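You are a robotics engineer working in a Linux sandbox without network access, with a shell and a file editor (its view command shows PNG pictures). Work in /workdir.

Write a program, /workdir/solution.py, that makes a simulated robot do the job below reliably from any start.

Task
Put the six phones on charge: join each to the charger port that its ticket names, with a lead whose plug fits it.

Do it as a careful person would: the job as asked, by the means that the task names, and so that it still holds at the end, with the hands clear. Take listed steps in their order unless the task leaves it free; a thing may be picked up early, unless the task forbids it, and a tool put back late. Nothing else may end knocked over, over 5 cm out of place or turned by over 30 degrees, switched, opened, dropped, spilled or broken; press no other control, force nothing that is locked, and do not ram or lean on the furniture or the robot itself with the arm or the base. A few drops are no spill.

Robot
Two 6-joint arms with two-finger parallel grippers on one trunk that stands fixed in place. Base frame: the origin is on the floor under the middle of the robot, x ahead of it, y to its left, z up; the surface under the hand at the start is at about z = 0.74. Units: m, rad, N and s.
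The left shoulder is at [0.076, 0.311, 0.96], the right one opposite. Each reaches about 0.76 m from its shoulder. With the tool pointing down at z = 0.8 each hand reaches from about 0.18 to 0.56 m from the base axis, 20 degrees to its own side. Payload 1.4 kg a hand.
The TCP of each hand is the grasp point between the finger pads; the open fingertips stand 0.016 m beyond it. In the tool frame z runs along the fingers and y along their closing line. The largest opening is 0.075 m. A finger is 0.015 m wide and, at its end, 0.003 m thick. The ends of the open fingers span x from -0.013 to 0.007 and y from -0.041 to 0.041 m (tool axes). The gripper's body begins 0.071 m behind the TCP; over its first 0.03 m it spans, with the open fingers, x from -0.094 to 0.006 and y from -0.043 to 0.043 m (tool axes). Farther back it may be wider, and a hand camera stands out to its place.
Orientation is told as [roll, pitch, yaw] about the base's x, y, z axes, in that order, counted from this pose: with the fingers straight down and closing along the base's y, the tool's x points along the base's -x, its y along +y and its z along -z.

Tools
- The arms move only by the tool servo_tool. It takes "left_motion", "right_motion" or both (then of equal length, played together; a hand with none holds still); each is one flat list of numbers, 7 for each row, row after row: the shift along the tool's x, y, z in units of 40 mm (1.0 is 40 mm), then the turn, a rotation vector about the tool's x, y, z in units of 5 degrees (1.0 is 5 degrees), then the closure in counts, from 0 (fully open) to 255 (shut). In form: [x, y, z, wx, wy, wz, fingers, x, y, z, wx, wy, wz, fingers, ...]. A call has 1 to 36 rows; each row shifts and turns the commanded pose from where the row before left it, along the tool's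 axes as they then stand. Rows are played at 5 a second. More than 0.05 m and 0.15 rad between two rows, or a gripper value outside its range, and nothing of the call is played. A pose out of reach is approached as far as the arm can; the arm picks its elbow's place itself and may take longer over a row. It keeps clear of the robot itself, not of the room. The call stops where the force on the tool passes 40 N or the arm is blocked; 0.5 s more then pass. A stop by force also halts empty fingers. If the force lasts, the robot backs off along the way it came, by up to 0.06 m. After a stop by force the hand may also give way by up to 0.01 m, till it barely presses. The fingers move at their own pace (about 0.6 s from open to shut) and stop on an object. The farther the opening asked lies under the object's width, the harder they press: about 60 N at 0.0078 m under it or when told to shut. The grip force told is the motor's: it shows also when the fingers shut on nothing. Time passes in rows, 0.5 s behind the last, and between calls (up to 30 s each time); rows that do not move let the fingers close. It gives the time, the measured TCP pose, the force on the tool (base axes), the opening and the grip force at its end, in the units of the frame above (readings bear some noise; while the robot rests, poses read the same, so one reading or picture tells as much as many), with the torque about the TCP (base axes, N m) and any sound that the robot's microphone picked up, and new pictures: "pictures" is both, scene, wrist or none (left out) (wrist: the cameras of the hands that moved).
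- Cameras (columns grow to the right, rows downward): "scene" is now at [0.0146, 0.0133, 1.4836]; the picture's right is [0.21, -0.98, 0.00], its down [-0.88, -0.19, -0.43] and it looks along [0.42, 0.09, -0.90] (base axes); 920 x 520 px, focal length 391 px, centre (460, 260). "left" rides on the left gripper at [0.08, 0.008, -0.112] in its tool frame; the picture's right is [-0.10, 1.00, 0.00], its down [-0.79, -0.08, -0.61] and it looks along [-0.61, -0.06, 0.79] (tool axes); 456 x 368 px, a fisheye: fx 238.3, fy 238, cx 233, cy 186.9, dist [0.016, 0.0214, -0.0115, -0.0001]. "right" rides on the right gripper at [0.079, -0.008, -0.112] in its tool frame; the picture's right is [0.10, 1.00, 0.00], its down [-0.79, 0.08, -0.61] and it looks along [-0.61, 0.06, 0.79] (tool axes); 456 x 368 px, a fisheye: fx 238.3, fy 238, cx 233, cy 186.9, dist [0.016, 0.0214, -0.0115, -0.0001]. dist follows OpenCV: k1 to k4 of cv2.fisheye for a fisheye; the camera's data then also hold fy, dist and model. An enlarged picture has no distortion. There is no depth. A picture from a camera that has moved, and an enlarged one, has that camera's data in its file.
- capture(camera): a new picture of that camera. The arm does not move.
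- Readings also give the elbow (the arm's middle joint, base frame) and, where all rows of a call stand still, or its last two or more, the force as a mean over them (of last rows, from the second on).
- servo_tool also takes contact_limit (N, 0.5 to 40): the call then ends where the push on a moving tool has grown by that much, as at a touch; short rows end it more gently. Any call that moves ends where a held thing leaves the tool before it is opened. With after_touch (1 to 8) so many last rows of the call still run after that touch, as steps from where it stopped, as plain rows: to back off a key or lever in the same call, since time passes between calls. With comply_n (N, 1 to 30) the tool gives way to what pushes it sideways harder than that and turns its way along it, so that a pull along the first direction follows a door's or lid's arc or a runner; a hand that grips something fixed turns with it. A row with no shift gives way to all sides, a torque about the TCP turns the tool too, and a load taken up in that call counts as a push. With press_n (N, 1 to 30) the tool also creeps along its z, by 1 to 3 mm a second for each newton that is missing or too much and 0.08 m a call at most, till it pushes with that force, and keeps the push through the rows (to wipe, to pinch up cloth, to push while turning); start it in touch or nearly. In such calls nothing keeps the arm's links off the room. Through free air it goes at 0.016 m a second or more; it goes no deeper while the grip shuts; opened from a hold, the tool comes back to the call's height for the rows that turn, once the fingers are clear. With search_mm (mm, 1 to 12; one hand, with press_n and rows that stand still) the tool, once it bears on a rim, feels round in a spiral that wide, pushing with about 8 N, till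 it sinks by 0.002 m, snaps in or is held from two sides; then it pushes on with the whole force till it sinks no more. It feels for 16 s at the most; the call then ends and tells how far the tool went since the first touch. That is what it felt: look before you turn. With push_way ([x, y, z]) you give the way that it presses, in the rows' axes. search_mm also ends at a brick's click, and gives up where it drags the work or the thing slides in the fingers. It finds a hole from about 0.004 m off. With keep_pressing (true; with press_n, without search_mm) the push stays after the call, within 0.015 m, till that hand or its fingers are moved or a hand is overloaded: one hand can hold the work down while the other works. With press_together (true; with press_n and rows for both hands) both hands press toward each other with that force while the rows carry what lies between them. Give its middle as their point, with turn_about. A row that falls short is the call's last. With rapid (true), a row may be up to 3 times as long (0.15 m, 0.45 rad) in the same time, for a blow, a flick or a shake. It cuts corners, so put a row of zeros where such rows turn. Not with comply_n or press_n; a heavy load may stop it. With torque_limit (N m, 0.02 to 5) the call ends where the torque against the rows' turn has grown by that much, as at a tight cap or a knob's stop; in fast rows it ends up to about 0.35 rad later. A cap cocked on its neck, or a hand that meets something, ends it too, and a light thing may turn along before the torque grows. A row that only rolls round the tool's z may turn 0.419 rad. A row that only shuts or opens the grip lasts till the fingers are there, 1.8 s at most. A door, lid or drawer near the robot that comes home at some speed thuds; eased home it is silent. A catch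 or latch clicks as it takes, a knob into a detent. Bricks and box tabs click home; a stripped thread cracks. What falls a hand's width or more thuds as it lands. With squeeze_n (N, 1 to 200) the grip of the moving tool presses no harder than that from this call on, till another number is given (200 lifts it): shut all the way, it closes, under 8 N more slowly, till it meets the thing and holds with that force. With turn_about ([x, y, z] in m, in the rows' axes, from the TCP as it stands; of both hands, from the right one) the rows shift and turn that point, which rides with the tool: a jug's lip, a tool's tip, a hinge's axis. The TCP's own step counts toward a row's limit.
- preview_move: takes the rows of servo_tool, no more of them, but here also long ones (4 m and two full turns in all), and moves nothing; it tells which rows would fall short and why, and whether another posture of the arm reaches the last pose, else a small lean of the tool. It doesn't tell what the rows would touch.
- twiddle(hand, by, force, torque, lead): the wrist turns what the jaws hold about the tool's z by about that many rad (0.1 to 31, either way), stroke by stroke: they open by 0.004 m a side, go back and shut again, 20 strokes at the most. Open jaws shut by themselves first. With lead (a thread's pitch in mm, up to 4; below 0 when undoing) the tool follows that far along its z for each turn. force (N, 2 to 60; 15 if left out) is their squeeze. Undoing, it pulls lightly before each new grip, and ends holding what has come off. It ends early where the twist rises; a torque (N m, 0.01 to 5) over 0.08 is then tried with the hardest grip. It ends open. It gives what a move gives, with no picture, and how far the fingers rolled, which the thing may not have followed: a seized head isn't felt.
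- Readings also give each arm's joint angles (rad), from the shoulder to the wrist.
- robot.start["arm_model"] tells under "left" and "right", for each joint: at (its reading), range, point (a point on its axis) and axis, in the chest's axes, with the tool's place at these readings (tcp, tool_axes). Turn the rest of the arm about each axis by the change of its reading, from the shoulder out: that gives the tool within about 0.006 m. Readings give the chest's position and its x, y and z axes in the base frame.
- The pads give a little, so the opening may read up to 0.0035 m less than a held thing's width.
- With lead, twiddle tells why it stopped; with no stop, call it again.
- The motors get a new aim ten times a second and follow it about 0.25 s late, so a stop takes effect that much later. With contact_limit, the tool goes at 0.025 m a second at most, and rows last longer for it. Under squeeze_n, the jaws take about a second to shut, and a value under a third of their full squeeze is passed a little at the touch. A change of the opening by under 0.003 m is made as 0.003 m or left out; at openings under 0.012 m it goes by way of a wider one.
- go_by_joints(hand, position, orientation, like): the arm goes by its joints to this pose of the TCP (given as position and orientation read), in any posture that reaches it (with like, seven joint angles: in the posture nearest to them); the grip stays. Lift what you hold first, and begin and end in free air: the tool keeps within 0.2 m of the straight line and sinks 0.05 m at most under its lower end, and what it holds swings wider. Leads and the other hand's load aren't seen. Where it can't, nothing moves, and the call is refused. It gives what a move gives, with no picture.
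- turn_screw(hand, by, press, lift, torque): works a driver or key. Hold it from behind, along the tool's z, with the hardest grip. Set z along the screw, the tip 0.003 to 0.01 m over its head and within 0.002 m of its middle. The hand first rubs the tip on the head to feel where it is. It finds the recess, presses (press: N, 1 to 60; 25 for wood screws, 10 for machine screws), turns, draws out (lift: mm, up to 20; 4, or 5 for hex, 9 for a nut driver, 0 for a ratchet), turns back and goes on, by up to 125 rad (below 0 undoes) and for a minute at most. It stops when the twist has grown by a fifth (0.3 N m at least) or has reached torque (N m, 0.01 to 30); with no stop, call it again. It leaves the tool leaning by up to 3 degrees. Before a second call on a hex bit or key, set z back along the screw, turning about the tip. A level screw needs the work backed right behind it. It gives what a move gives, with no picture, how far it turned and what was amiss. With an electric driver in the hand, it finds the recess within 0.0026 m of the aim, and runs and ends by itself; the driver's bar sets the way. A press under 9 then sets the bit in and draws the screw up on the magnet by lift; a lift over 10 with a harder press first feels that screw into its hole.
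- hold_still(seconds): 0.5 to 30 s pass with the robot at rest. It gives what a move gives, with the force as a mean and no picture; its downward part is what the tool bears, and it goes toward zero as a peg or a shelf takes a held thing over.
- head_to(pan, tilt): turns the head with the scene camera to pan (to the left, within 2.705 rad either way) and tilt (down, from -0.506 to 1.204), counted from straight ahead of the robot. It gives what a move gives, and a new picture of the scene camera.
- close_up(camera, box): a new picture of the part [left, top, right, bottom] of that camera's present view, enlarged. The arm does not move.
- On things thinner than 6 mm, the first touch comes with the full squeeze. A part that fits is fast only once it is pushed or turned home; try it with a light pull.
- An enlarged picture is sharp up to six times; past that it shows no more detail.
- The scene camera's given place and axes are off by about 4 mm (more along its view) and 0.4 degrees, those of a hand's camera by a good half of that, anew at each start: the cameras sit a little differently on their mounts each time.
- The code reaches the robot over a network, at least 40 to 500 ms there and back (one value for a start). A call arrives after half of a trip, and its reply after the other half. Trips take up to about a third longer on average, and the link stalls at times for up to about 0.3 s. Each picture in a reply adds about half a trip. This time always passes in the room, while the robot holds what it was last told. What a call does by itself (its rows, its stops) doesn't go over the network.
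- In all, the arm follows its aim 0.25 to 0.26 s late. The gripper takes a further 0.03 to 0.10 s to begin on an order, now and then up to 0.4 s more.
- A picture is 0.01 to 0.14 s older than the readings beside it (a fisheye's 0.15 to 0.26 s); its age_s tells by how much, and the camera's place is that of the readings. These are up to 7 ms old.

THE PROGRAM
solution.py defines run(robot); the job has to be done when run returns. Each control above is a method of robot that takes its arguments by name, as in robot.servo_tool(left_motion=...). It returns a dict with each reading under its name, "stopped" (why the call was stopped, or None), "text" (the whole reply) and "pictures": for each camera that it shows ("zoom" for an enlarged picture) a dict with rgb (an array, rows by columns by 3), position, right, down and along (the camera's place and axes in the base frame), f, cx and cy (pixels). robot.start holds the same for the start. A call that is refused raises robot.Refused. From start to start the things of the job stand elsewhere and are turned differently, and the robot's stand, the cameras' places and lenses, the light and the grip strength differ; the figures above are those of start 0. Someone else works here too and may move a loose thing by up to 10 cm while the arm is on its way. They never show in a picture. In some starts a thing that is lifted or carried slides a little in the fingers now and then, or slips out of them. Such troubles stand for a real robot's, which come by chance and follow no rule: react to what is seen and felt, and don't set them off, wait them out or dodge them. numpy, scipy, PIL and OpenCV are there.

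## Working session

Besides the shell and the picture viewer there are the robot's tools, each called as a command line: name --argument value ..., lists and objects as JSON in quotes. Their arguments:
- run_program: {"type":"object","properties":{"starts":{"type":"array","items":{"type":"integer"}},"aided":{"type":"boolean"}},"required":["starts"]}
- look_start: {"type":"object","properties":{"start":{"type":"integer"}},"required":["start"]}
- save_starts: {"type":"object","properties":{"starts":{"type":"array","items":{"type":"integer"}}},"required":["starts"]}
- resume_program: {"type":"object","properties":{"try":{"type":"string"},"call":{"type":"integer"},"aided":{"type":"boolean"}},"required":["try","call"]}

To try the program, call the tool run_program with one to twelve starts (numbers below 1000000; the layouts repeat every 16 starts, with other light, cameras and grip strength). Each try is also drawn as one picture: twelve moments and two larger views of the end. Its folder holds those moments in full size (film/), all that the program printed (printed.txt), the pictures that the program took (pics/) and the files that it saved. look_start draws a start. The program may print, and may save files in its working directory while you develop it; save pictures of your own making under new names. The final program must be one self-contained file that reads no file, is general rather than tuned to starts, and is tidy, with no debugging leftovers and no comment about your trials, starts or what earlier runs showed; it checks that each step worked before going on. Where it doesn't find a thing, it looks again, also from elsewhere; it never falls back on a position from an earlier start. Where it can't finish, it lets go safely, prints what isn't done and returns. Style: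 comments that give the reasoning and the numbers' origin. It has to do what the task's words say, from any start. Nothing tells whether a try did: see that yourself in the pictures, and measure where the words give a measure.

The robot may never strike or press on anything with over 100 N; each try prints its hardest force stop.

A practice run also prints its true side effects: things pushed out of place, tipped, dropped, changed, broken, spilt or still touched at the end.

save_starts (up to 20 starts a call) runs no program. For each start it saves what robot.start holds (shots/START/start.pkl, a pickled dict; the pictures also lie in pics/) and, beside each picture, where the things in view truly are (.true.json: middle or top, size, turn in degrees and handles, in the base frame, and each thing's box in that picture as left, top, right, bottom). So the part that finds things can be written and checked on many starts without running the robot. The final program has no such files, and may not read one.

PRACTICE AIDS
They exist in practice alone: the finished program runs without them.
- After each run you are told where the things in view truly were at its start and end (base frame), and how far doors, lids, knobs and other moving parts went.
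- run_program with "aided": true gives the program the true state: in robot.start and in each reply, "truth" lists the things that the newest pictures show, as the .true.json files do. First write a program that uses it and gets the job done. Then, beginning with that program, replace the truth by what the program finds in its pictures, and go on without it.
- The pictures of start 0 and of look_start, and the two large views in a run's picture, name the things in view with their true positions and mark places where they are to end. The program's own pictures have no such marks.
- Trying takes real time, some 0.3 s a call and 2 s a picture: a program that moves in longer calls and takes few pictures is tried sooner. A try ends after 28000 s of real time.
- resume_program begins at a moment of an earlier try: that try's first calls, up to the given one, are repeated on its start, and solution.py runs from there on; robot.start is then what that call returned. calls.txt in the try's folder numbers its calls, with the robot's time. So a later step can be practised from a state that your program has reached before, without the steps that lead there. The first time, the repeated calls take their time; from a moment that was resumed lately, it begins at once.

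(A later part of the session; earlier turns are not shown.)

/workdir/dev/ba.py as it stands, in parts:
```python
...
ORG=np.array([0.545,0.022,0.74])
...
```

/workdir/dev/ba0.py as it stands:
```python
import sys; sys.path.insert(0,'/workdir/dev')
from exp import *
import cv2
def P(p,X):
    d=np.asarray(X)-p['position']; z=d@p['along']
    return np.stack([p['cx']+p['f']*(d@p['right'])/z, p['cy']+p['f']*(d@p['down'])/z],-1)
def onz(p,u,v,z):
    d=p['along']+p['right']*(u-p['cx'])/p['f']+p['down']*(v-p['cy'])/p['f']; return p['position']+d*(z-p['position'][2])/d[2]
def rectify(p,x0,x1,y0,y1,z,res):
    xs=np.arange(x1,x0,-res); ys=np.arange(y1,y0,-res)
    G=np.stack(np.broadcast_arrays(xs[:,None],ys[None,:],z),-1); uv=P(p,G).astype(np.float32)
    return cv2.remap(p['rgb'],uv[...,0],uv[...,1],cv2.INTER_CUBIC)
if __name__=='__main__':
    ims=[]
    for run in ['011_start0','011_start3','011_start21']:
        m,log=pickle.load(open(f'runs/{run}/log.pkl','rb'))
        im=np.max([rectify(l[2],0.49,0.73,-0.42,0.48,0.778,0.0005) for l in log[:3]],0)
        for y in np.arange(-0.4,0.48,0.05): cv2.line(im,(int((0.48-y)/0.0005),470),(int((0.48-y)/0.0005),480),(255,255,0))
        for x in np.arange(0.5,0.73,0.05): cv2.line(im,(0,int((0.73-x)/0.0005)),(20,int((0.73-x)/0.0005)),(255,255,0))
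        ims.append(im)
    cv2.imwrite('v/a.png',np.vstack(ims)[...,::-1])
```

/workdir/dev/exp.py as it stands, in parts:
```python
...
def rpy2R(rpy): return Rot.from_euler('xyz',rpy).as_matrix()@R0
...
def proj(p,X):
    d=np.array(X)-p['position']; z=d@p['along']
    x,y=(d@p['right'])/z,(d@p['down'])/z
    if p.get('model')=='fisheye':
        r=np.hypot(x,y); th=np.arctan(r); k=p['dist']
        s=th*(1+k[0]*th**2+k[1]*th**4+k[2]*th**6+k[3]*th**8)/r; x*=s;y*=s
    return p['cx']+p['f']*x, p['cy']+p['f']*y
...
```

View /workdir/v/a.png

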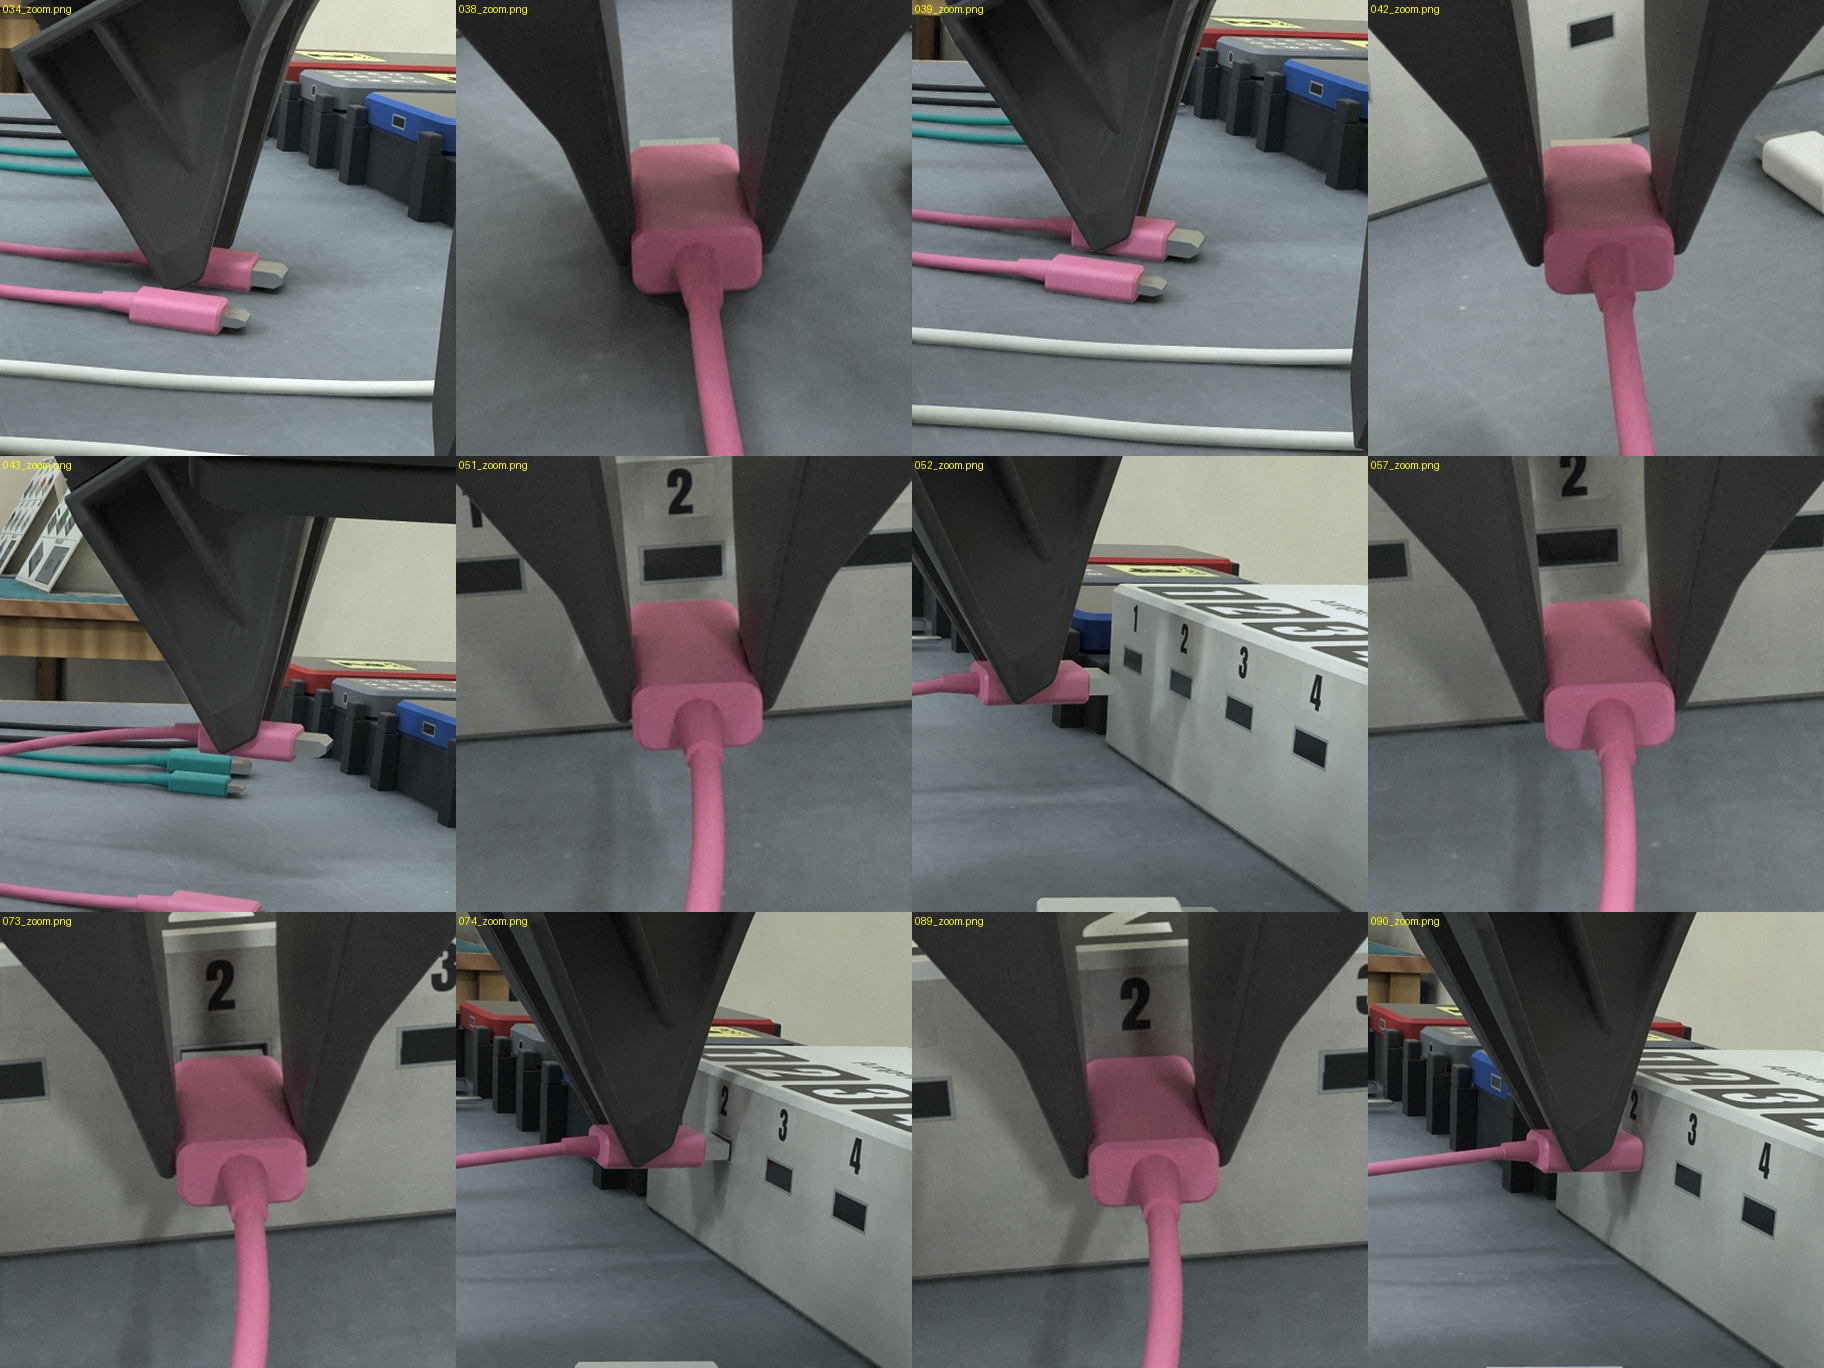

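View /workdir/v/b.png

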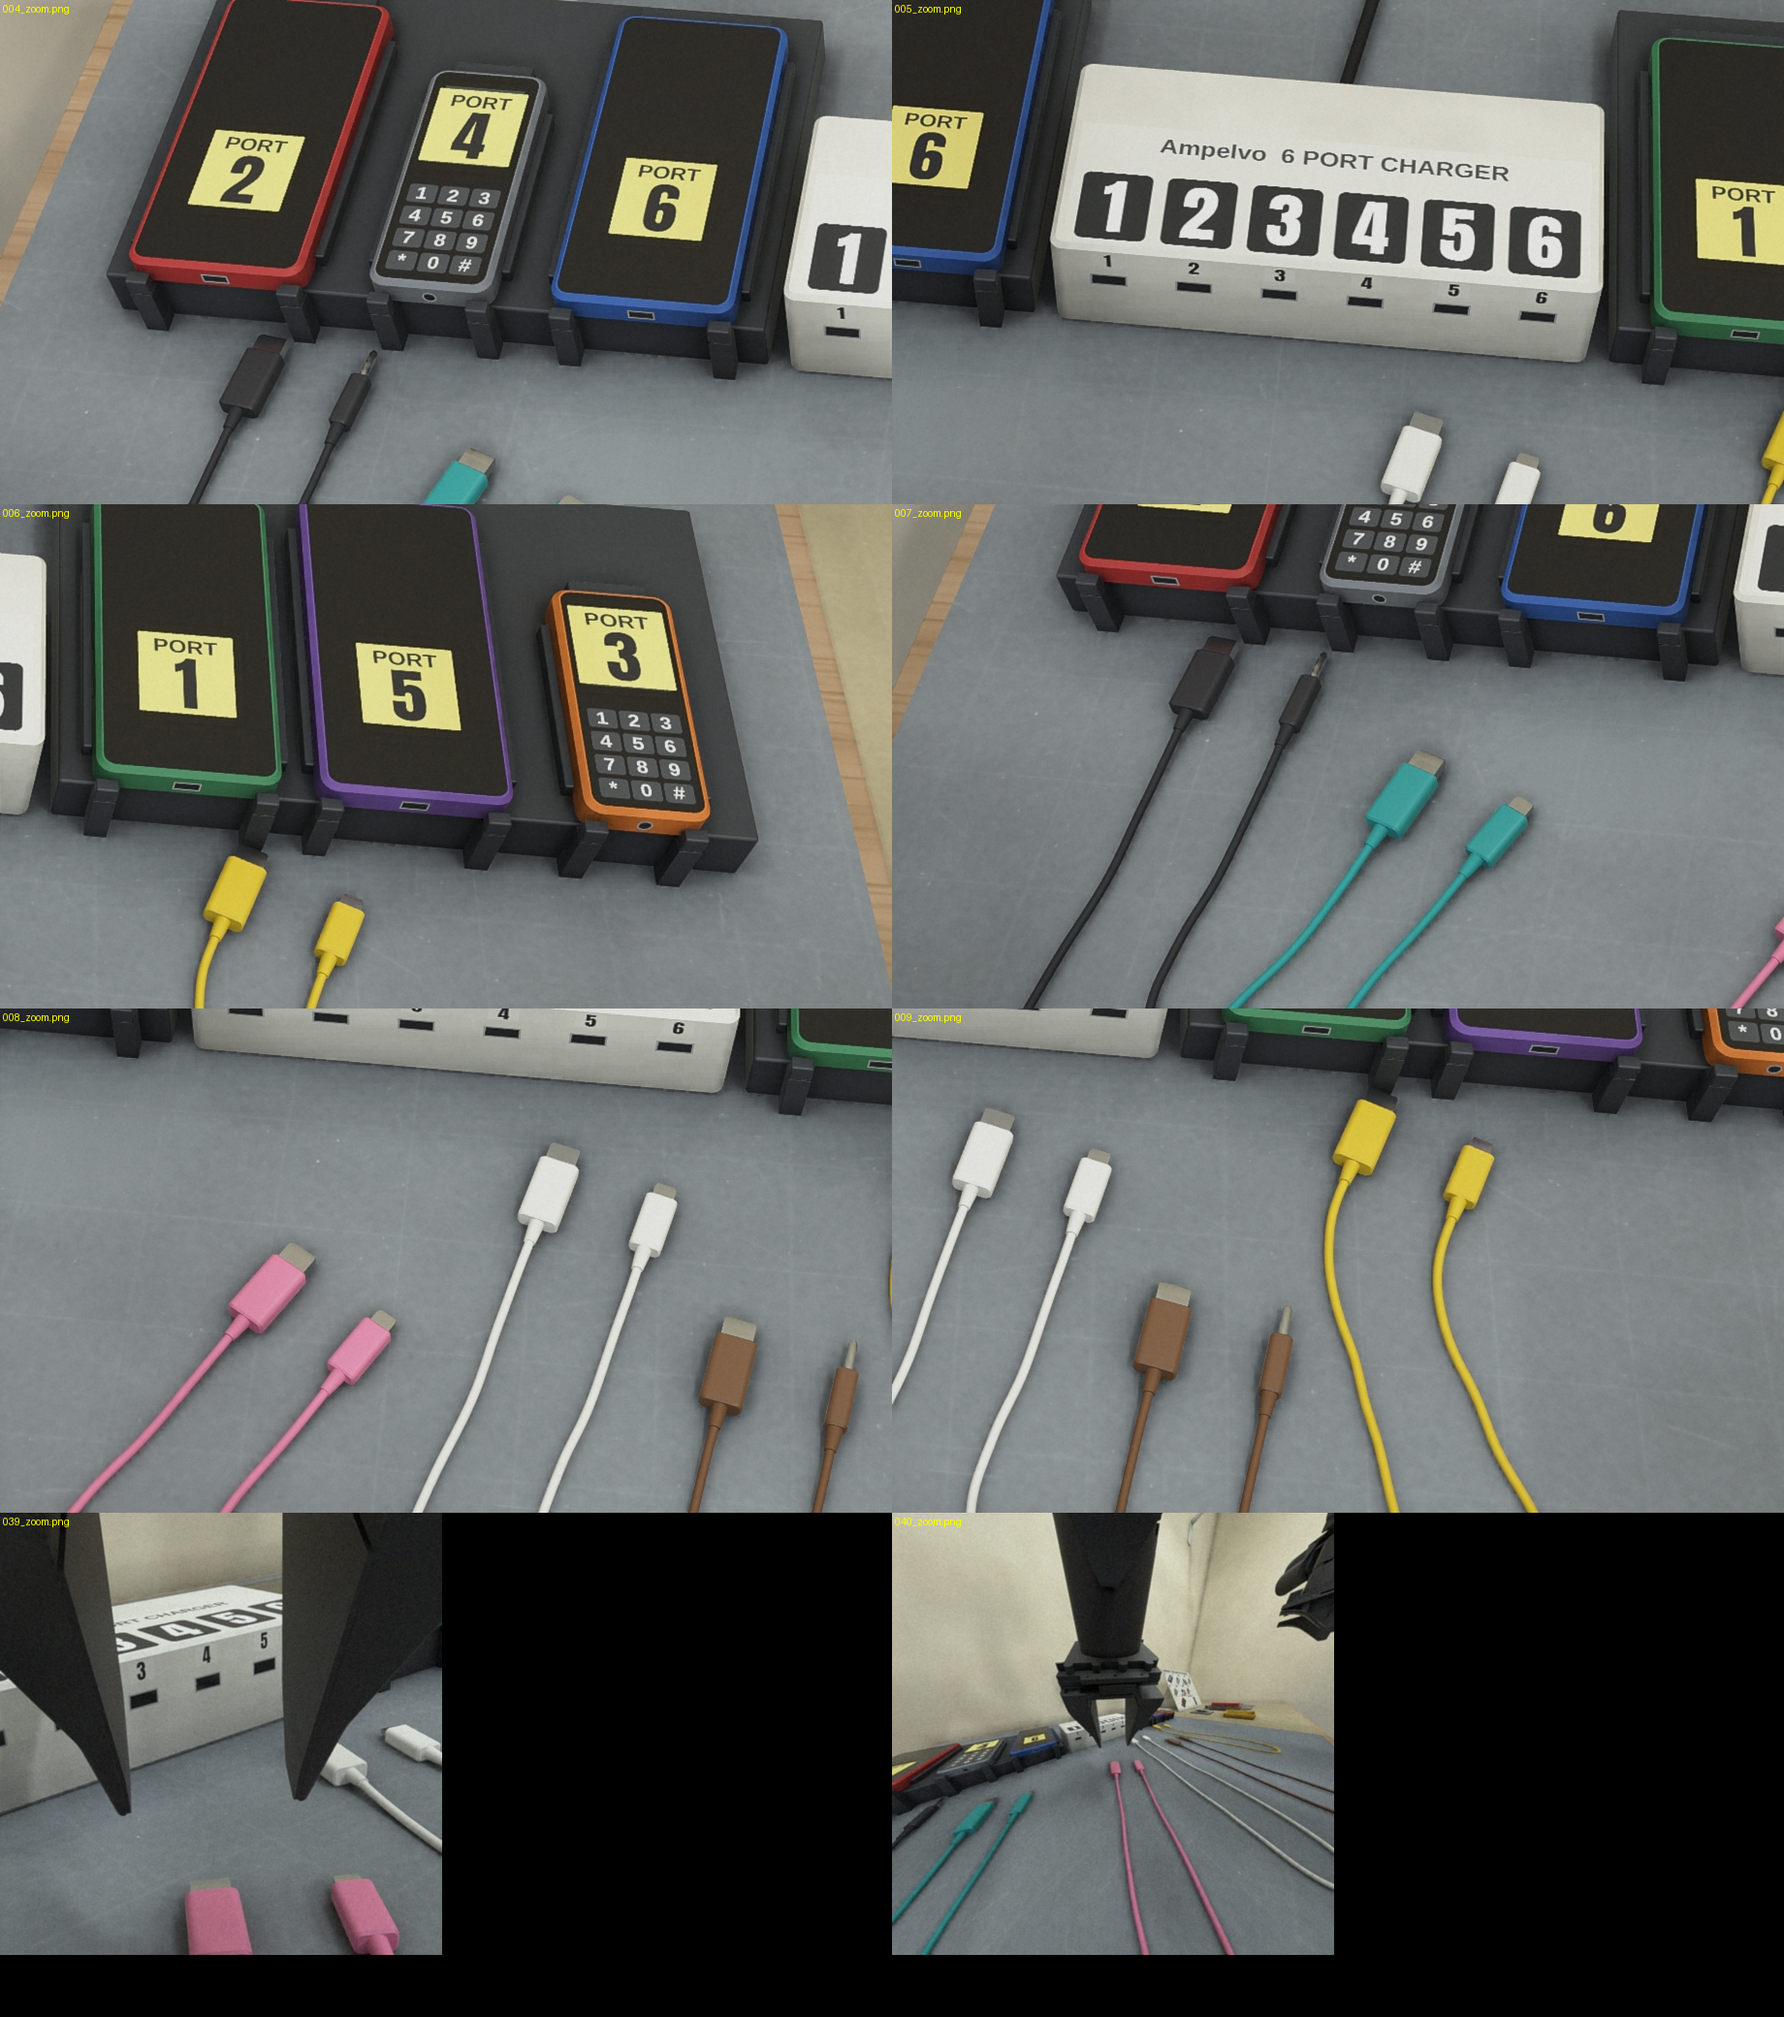

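View /workdir/v/all0.png

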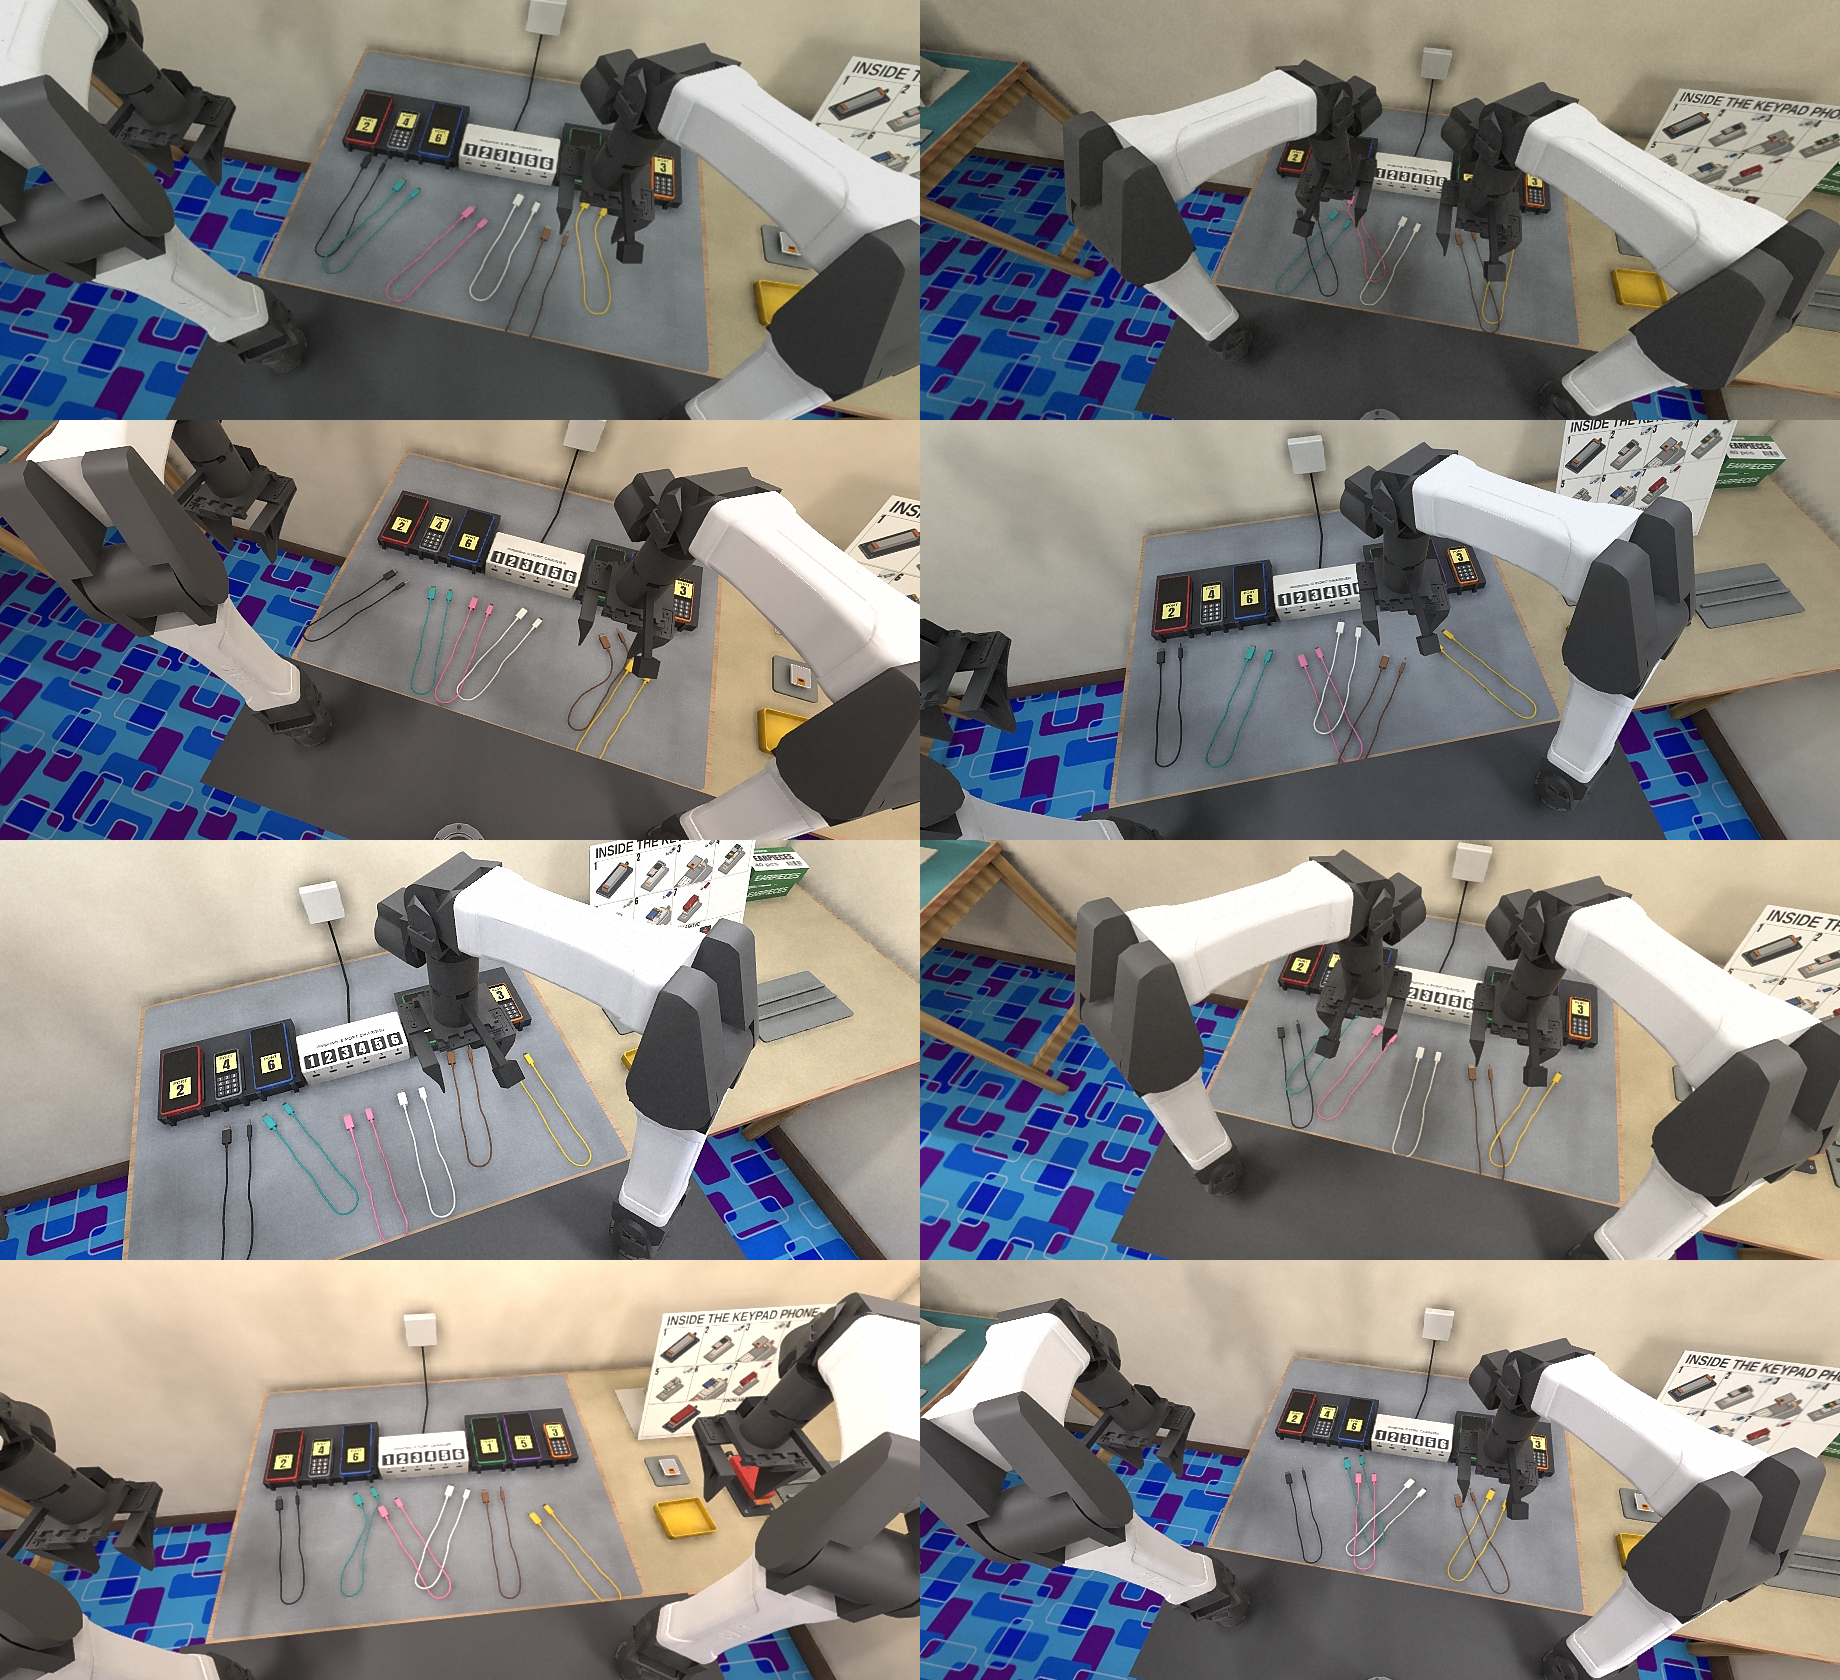

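```bash
cd /workdir; cat > dev/kfit.py <<'E'
from ba import *
par,XS,CS,cnt=pickle.load(open('dev/ba.pkl','rb'))
pics=[];mods={}
for run in ['011_start0','011_start3','011_start21']:
    m,log=pickle.load(open(f'runs/{run}/log.pkl','rb')); mods[run]=m
    pics+=[(run,l[0],l[1],l[2]) for l in log]
data={}
for (run,side,r,p),x,C,c in zip(pics,XS,CS,cnt):
    if side=='scene' or c<45: continue
    K=Kin(mods[run][side]); q=K.ik(np.array(r[side+'_position']),rpy2R(r[side+'_orientation']),np.array(r[side+'_joint angles'])[IDX])
    tp,tR,J=K.fk(q,True)
    data.setdefault((run,side),[]).append(dict(q=q,J=J,tp=tp,tR=tR,cp=np.array(p['position']),x=x,C=C,c=c,f=p['f'],K=K,F=np.r_[r[side+'_force'],r[side+'_ft_torque']],al=np.array(p['along'])))
def skew(v): return np.array([[0,-v[2],v[1]],[v[2],0,-v[0]],[-v[1],v[0],0]])
def design(d,opt):
    T=np.eye(6); T[:3,3:]=-skew(d['cp']-d['tp'])
    Jc=T@d['J']
    cols=[Jc]; pri=[.03]*6
    M=np.zeros((6,6)); M[:3,:3]=d['tR']; M[3:,3:]=d['tR']; cols.append(M); pri+=[.003]*3+[.006]*3
    B=np.eye(6); B[:3,3:]=-skew(d['cp']-ORG); cols.append(B); pri+=[.005]*3+[.005]*3
    if 'gain' in opt: cols.append(Jc*(d['q']-np.array([0,.8,1,1,1.5,0]))); pri+=[.02]*6
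    if 'tau' in opt: cols.append(Jc*np.tanh((d['J'].T@d['F'])/np.array([.4,1.5,.8,.1,.1,.1]))); pri+=[.005]*6
    if 'grav' in opt: cols.append(Jc*(d['J'][2])); pri+=[.05]*6
    return np.hstack(cols),np.array(pri)
if __name__=='__main__':
  for opt in [(),('gain',),('tau',),('grav',),('gain','tau','grav')]:
    print(opt); allr=[]
    for k,ds in data.items():
        A=[design(d,opt)[0] for d in ds]; pri=design(ds[0],opt)[1]
        N0=np.diag(np.array([.0004]*3+[.002]*3)**2)
        W=[np.linalg.inv(d['C']*4+N0) for d in ds]; w=np.ones(len(ds))
        for it in range(8):
            H=np.diag(1/pri**2)+sum(ww*a.T@W_@a for a,W_,ww in zip(A,W,w)); b=sum(ww*a.T@W_@d['x'] for a,W_,d,ww in zip(A,W,ds,w))
            th=np.linalg.solve(H,b); res=[d['x']-a@th for a,d in zip(A,ds)]
            chi=np.array([r@W_@r for r,W_ in zip(res,W)]); w=1/(1+chi/20)
        # error at a point 0.16 ahead of camera
        e=np.array([r[:3]+np.cross(r[3:],d['al']*0.15) for r,d in zip(res,ds)])
        print(k,len(ds),'chi med %.1f'%np.median(chi),'mm',np.round(np.median(abs(e),0)*1.48e3,2),'deg',np.round(np.degrees(np.median(abs(np.array(res)[:,3:]),0)*1.48),2))
        print('     q',np.round(np.degrees(th[:6]),1),'mount',np.round(th[6:9]*1e3,1),np.round(np.degrees(th[9:12]),1),'base',np.round(th[12:15]*1e3,1),np.round(np.degrees(th[15:18]),2),np.round(th[18:],3))
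E
cd /workdir; PYTHONPATH=dev python3 dev/kfit.py
```

```text
Traceback (most recent call last):
  File "/workdir/dev/kfit.py", line 1, in <module>
    from ba import *
  File "/workdir/dev/ba.py", line 2, in <module>
    from ba0 import *
  File "/workdir/dev/ba0.py", line 3, in <module>
    import cv2
ModuleNotFoundError: No module named 'cv2'
```

```bash
cd /workdir; echo $PYTHONPATH; python3 dev/kfit.py
```

```text
()
('011_start0', 'left') 21 chi med 7.6 mm [1.34 1.02 0.65] deg [0.11 0.09 0.23]
     q [-0.2  0.5  0.7 -1.8 -0.7 -0.2] mount [ 1.3  1.3 -2.6] [ 0.1 -0.2 -0. ] base [2.6 2.8 5.5] [ 0.25 -0.61 -0.12] []
('011_start0', 'right') 21 chi med 5.2 mm [0.76 0.75 0.55] deg [0.07 0.09 0.2 ]
     q [-0.1  0.7  0.9 -1.3 -1.1 -1.1] mount [-2.8 -2.  -3.3] [-0.1  0.1  0. ] base [7.7 2.3 2.8] [ 0.06 -0.71  0.08] []
('011_start3', 'left') 21 chi med 12.9 mm [0.91 1.4  0.51] deg [0.09 0.17 0.27]
     q [ 0.2  0.4  0.4  1.3  1.1 -3.3] mount [-1.3  1.1 -1. ] [ 0.1 -0.1  0.1] base [12.3 -1.5  3.5] [ 0.11 -0.65 -0.16] []
('011_start3', 'right') 21 chi med 5.8 mm [0.8  0.86 0.36] deg [0.06 0.09 0.2 ]
     q [-0.3  0.5  1.1 -1.3 -1.   3.9] mount [-2.  -1.2  0.1] [0.1 0.3 0.2] base [ 6.4 -0.3  3.5] [-0.13 -0.91  0.12] []
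('011_start21', 'left') 21 chi med 12.6 mm [0.84 1.1  0.43] deg [0.1  0.21 0.3 ]
     q [ 0.   0.8  0.6 -2.   0.2 -0.2] mount [ 1.5 -1.6 -2.3] [ 0.3 -0.2  0.1] base [1.3 3.1 6.1] [ 0.16 -0.63 -0.11] []
('011_start21', 'right') 20 chi med 5.5 mm [0.59 0.36 0.43] deg [0.06 0.09 0.19]
     q [ 0.2  0.5  0.1  2.6  1.3 -1.7] mount [-0.7 -3.1  2.9] [0.2 0.3 0. ] base [16.8  7.3 -1.8] [-0.18 -0.4   0.11] []
('gain',)
('011_start0', 'left') 21 chi med 5.3 mm [0.83 0.89 0.34] deg [0.12 0.09 0.18]
     q [ 0.   1.  -0.4 -1.  -0.4 -0.1] mount [ 2.3  1.  -2.2] [ 0.2 -0.3 -0. ] base [1.1 3.4 5.5] [ 0.22 -0.68 -0.11] [-0.009  0.007  0.005  0.001 -0.019 -0.006]
('011_start0', 'right') 21 chi med 5.4 mm [0.61 0.78 0.44] deg [0.07 0.04 0.14]
     q [-0.1  0.4  1.1 -0.9 -0.8 -1. ] mount [-2.5 -0.9 -2.3] [-0.3 -0.1 -0. ] base [8.2 1.9 1.5] [ 0.06 -0.73  0.1 ] [-0.002 -0.001 -0.006 -0.007 -0.018 -0.001]
('011_start3', 'left') 21 chi med 11.7 mm [0.93 1.35 0.35] deg [0.1  0.08 0.3 ]
     q [ 0.3  0.6 -0.3  1.6  1.3 -3.2] mount [-0.8  0.2 -0.7] [ 0.1 -0.3  0.1] base [11.  -0.8  2.2] [ 0.11 -0.69 -0.16] [-0.007  0.001 -0.002 -0.009 -0.016 -0.007]
('011_start3', 'right') 21 chi med 4.5 mm [0.6  0.73 0.41] deg [0.05 0.08 0.19]
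     q [-0.2  0.5  1.  -1.2 -0.9  3.9] mount [-1.7 -0.2  0.3] [ 0.1 -0.   0.2] base [ 6.  -0.9  3. ] [-0.11 -0.89  0.13] [-0.005 -0.005 -0.006 -0.008 -0.017 -0.   ]
('011_start21', 'left') 21 chi med 8.2 mm [0.78 1.08 0.4 ] deg [0.09 0.2  0.26]
     q [ 0.3  1.4 -1.  -1.2  0.5 -0.1] mount [ 2.8 -1.6 -1.7] [ 0.3 -0.2  0.1] base [-1.4  4.   6.1] [ 0.16 -0.73 -0.1 ] [-0.013  0.01   0.008  0.001 -0.016 -0.012]
('011_start21', 'right') 20 chi med 3.3 mm [0.41 0.56 0.46] deg [0.06 0.07 0.08]
     q [ 0.4  0.5 -0.2  2.6  1.4 -1.6] mount [ 0.1 -2.2  3. ] [ 0.2  0.3 -0. ] base [16.1  6.2 -3. ] [-0.17 -0.38  0.14] [-0.008 -0.001 -0.003 -0.009 -0.008 -0.007]
('tau',)
('011_start0', 'left') 21 chi med 6.2 mm [0.95 0.64 0.58] deg [0.07 0.09 0.22]
     q [-0.2  0.6  0.7 -1.8 -0.8 -0.2] mount [ 3.4  1.4 -0. ] [ 0.1 -0.1 -0. ] base [2.9 2.8 9.2] [ 0.25 -0.63 -0.12] [ 0.003 -0.001  0.001 -0.002 -0.001  0.001]
('011_start0', 'right') 21 chi med 3.4 mm [0.52 0.72 0.59] deg [0.09 0.1  0.11]
     q [-0.1  0.6  1.  -1.4 -1.1 -1.1] mount [-3.2 -2.5 -2.9] [-0.   0.1  0. ] base [7.  2.4 2.6] [ 0.05 -0.6   0.06] [ 0.     0.001 -0.001 -0.     0.002  0.   ]
('011_start3', 'left') 21 chi med 5.3 mm [0.6  1.   0.46] deg [0.11 0.14 0.13]
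     q [ 0.2  0.4  0.4  1.2  1.1 -3.4] mount [-0.4  2.1 -0.8] [ 0.1 -0.   0.1] base [12.5 -2.7  4.4] [ 0.1  -0.67 -0.13] [ 0.004  0.001 -0.001 -0.001  0.     0.003]
('011_start3', 'right') 21 chi med 5.6 mm [0.68 0.73 0.34] deg [0.09 0.08 0.17]
     q [-0.2  0.5  1.2 -1.5 -1.   3.9] mount [-1.7 -1.1  0.4] [0.1 0.3 0.2] base [ 6.6 -0.5  4.2] [-0.13 -0.89  0.13] [ 0.001 -0.001 -0.     0.001  0.001 -0.   ]
('011_start21', 'left') 21 chi med 8.6 mm [0.6  0.66 0.47] deg [0.14 0.18 0.34]
     q [ 0.1  0.9  0.6 -2.   0.2 -0.2] mount [ 3.  -1.7  0.1] [ 0.2 -0.2  0.1] base [1.3 3.3 9.3] [ 0.16 -0.63 -0.11] [ 0.003 -0.     0.    -0.001  0.     0.001]
('011_start21', 'right') 20 chi med 3.9 mm [0.39 0.59 0.31] deg [0.06 0.07 0.13]
     q [ 0.2  0.6  0.   2.5  1.4 -1.8] mount [-1.1 -3.1  2.6] [0.1 0.3 0. ] base [16.1  7.3 -1.5] [-0.16 -0.4   0.1 ] [-0.001  0.001 -0.002  0.001 -0.001  0.001]
('grav',)
('011_start0', 'left') 21 chi med 6.9 mm [1.17 1.07 0.5 ] deg [0.15 0.13 0.27]
     q [-0.2 -0.4  0.8 -1.3 -0.5 -0.2] mount [ 1.5  1.  -2.6] [ 0.3 -0.2 -0. ] base [3.3 2.5 3.8] [ 0.22 -0.66 -0.12] [ 0.    -0.025  0.007  0.021 -0.074  0.003]
('011_start0', 'right') 21 chi med 4.2 mm [0.59 0.85 0.48] deg [0.07 0.06 0.16]
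     q [-0.1 -0.1  0.6 -0.9 -0.9 -1. ] mount [-2.3 -1.8 -1.9] [-0.3  0.1  0. ] base [8.  2.5 2.3] [ 0.08 -0.74  0.08] [ 0.    -0.019 -0.021  0.003 -0.063  0.001]
('011_start3', 'left') 21 chi med 12.1 mm [0.81 1.34 0.48] deg [0.11 0.15 0.27]
     q [ 0.2 -0.4  0.4  1.6  1.3 -3.3] mount [-1.1  0.9 -0.7] [ 0.2 -0.1  0.1] base [12.8 -1.8  2.1] [ 0.09 -0.68 -0.16] [ 0.    -0.023  0.003 -0.014 -0.067  0.002]
('011_start3', 'right') 21 chi med 6.1 mm [0.75 0.83 0.29] deg [0.06 0.09 0.21]
     q [-0.3  0.1  0.9 -1.1 -0.9  3.9] mount [-1.8 -1.1  0.6] [0.  0.3 0.2] base [ 6.6 -0.1  3.2] [-0.11 -0.93  0.12] [ 0.    -0.009 -0.011  0.012 -0.04   0.002]
('011_start21', 'left') 21 chi med 11.0 mm [0.79 0.92 0.47] deg [0.16 0.2  0.36]
     q [ 0.  -0.2  1.  -1.4  0.4 -0.2] mount [ 1.7 -1.9 -2.3] [ 0.4 -0.2  0.1] base [2.1 2.7 4.2] [ 0.13 -0.67 -0.11] [ 0.    -0.028  0.026  0.015 -0.086  0.003]
('011_start21', 'right') 20 chi med 5.0 mm [0.54 0.43 0.44] deg [0.06 0.09 0.18]
     q [ 0.2 -0.1 -0.1  2.8  1.5 -1.7] mount [-0.3 -3.1  3.8] [0.1 0.3 0. ] base [17.2  7.6 -1.8] [-0.14 -0.42  0.11] [ 0.    -0.012 -0.015  0.001 -0.036 -0.001]
('gain', 'tau', 'grav')
('011_start0', 'left') 21 chi med 4.0 mm [0.64 0.7  0.36] deg [0.07 0.09 0.2 ]
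     q [-0.1  0.2 -0.2 -1.  -0.4 -0.1] mount [ 3.9  1.  -0.4] [ 0.2 -0.1 -0. ] base [1.8 3.  7.4] [ 0.2  -0.71 -0.11] [-0.007  0.003  0.003  0.002 -0.012 -0.005  0.002 -0.     0.    -0.002 -0.001  0.001  0.    -0.019 -0.002  0.002  0.007  0.001]
('011_start0', 'right') 21 chi med 3.7 mm [0.59 0.72 0.4 ] deg [0.08 0.05 0.16]
     q [-0.1  0.4  0.9 -1.3 -0.9 -1. ] mount [-2.5 -1.6 -1.2] [-0.1 -0.1  0. ] base [7.6 2.2 2.4] [ 0.06 -0.61  0.08] [-0.001 -0.001 -0.006 -0.009 -0.013 -0.002  0.     0.002 -0.001  0.     0.002 -0.     0.     0.001 -0.022  0.    -0.007  0.001]
('011_start3', 'left') 21 chi med 4.6 mm [0.55 0.94 0.33] deg [0.09 0.08 0.21]
     q [ 0.3  0.1 -0.4  1.7  1.1 -3.3] mount [-0.1  1.7 -0.7] [ 0.1 -0.1  0.1] base [11.1 -2.   2.7] [ 0.11 -0.76 -0.13] [-0.006  0.002  0.002 -0.007 -0.009 -0.007  0.004  0.001 -0.001 -0.     0.     0.001  0.    -0.018  0.008  0.003 -0.     0.003]
('011_start3', 'right') 21 chi med 3.9 mm [0.68 0.48 0.25] deg [0.07 0.09 0.17]
     q [-0.2  0.4  1.1 -1.3 -0.8  3.9] mount [-1.7 -0.1  0.3] [0.  0.  0.2] base [ 5.5 -1.   3.2] [-0.1  -0.84  0.12] [-0.006 -0.008 -0.007 -0.01  -0.015 -0.002  0.     0.001 -0.001  0.001  0.001 -0.001  0.    -0.007  0.006  0.013 -0.006  0.001]
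('011_start21', 'left') 21 chi med 7.3 mm [0.59 0.62 0.37] deg [0.08 0.16 0.22]
     q [ 0.3  0.5 -0.4 -1.3  0.4 -0. ] mount [ 3.8 -1.6 -0.5] [0.2 0.  0.1] base [-1.2  4.1  7.3] [ 0.15 -0.74 -0.1 ] [-0.011  0.005  0.007 -0.001 -0.009 -0.012  0.002  0.    -0.    -0.     0.     0.     0.    -0.027  0.025  0.009  0.012  0.002]
('011_start21', 'right') 20 chi med 3.2 mm [0.43 0.45 0.33] deg [0.06 0.07 0.11]
     q [ 0.4  0.3 -0.5  2.6  1.6 -1.7] mount [-0.2 -2.1  2.9] [ 0.1  0.3 -0. ] base [15.1  6.5 -2.5] [-0.1  -0.35  0.11] [-0.009 -0.004 -0.004 -0.01  -0.009 -0.007 -0.001  0.001 -0.002  0.002 -0.    -0.     0.    -0.011 -0.009  0.007  0.001 -0.   ]
```

```bash
cd /workdir; df -h . | tail -1; cat > dev/rec.py <<'E'
"""Recorder / replayer of robot calls (development only)."""
import pickle, cv2, numpy as np
def pack(r):
    r=dict(r); ps={}
    for k,p in (r.get('pictures') or {}).items():
        p=dict(p); p['rgb']=cv2.imencode('.png',np.ascontiguousarray(p['rgb']),[cv2.IMWRITE_PNG_COMPRESSION,1])[1].tobytes(); ps[k]=p
    r['pictures']=ps; return r
def unpack(r):
    r=dict(r); ps={}
    for k,p in r['pictures'].items():
        p=dict(p); p['rgb']=cv2.imdecode(np.frombuffer(p['rgb'],np.uint8),1); ps[k]=p
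    r['pictures']=ps; return r
class Rec:
    def __init__(s,robot):
        s.robot=robot; s.start=robot.start; s.Refused=robot.Refused; s.f=open('rec.pkl','wb'); s.n=0; s.last=robot.start
        pickle.dump(('start',{},pack(robot.start)),s.f)
    def __getattr__(s,name):
        def call(**kw):
            r=getattr(s.robot,name)(**kw); s.n+=1; s.last=r
            pickle.dump((name,kw,pack(r)),s.f); s.f.flush(); return r
        return call
def load(run):
    out=[]
    with open(run+'/rec.pkl','rb') as f:
        while True:
            try: out.append(pickle.load(f))
            except EOFError: return out
class Replay:
    class Refused(Exception): pass
    def __init__(s,run): s.log=load(run); s.start=unpack(s.log[0][2]); s.n=0; s.last=s.start
    def __getattr__(s,name):
        def call(**kw):
            s.n+=1
            if s.n>=len(s.log): raise SystemExit('end of record')
            if s.log[s.n][0]!=name: raise SystemExit(f'diverged at {s.n}: {name} vs {s.log[s.n][0]}')
            s.last=unpack(s.log[s.n][2]); return s.last
        return call
E
cat > solution.py <<'E'
import sys; sys.path.insert(0,'/workdir/dev')
from exp import *
from rec import Rec
def run(robot):
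    robot=Rec(robot)
    for s,y in (('left',.5),('right',-.5)): robot.go_by_joints(hand=s,position=[0.25,y,1.0],orientation=[0,0,0])
    p=robot.head_to(pan=0,tilt=0.95)['pictures']['scene']
    for y in (0.30,0.02,-0.26):
        u,v=proj(p,[0.45,y,0.75]); h=p['f']*0.22
        z=robot.close_up(camera='scene',box=[int(u-h),int(v-h),int(u+h),int(v+h)])['pictures']['zoom']
    print(p['f'],z['f'],z['rgb'].shape,len(robot.last.get('truth',[])))
E
```

```text
/dev/vda        252G  1.7G   80G   3% /
```

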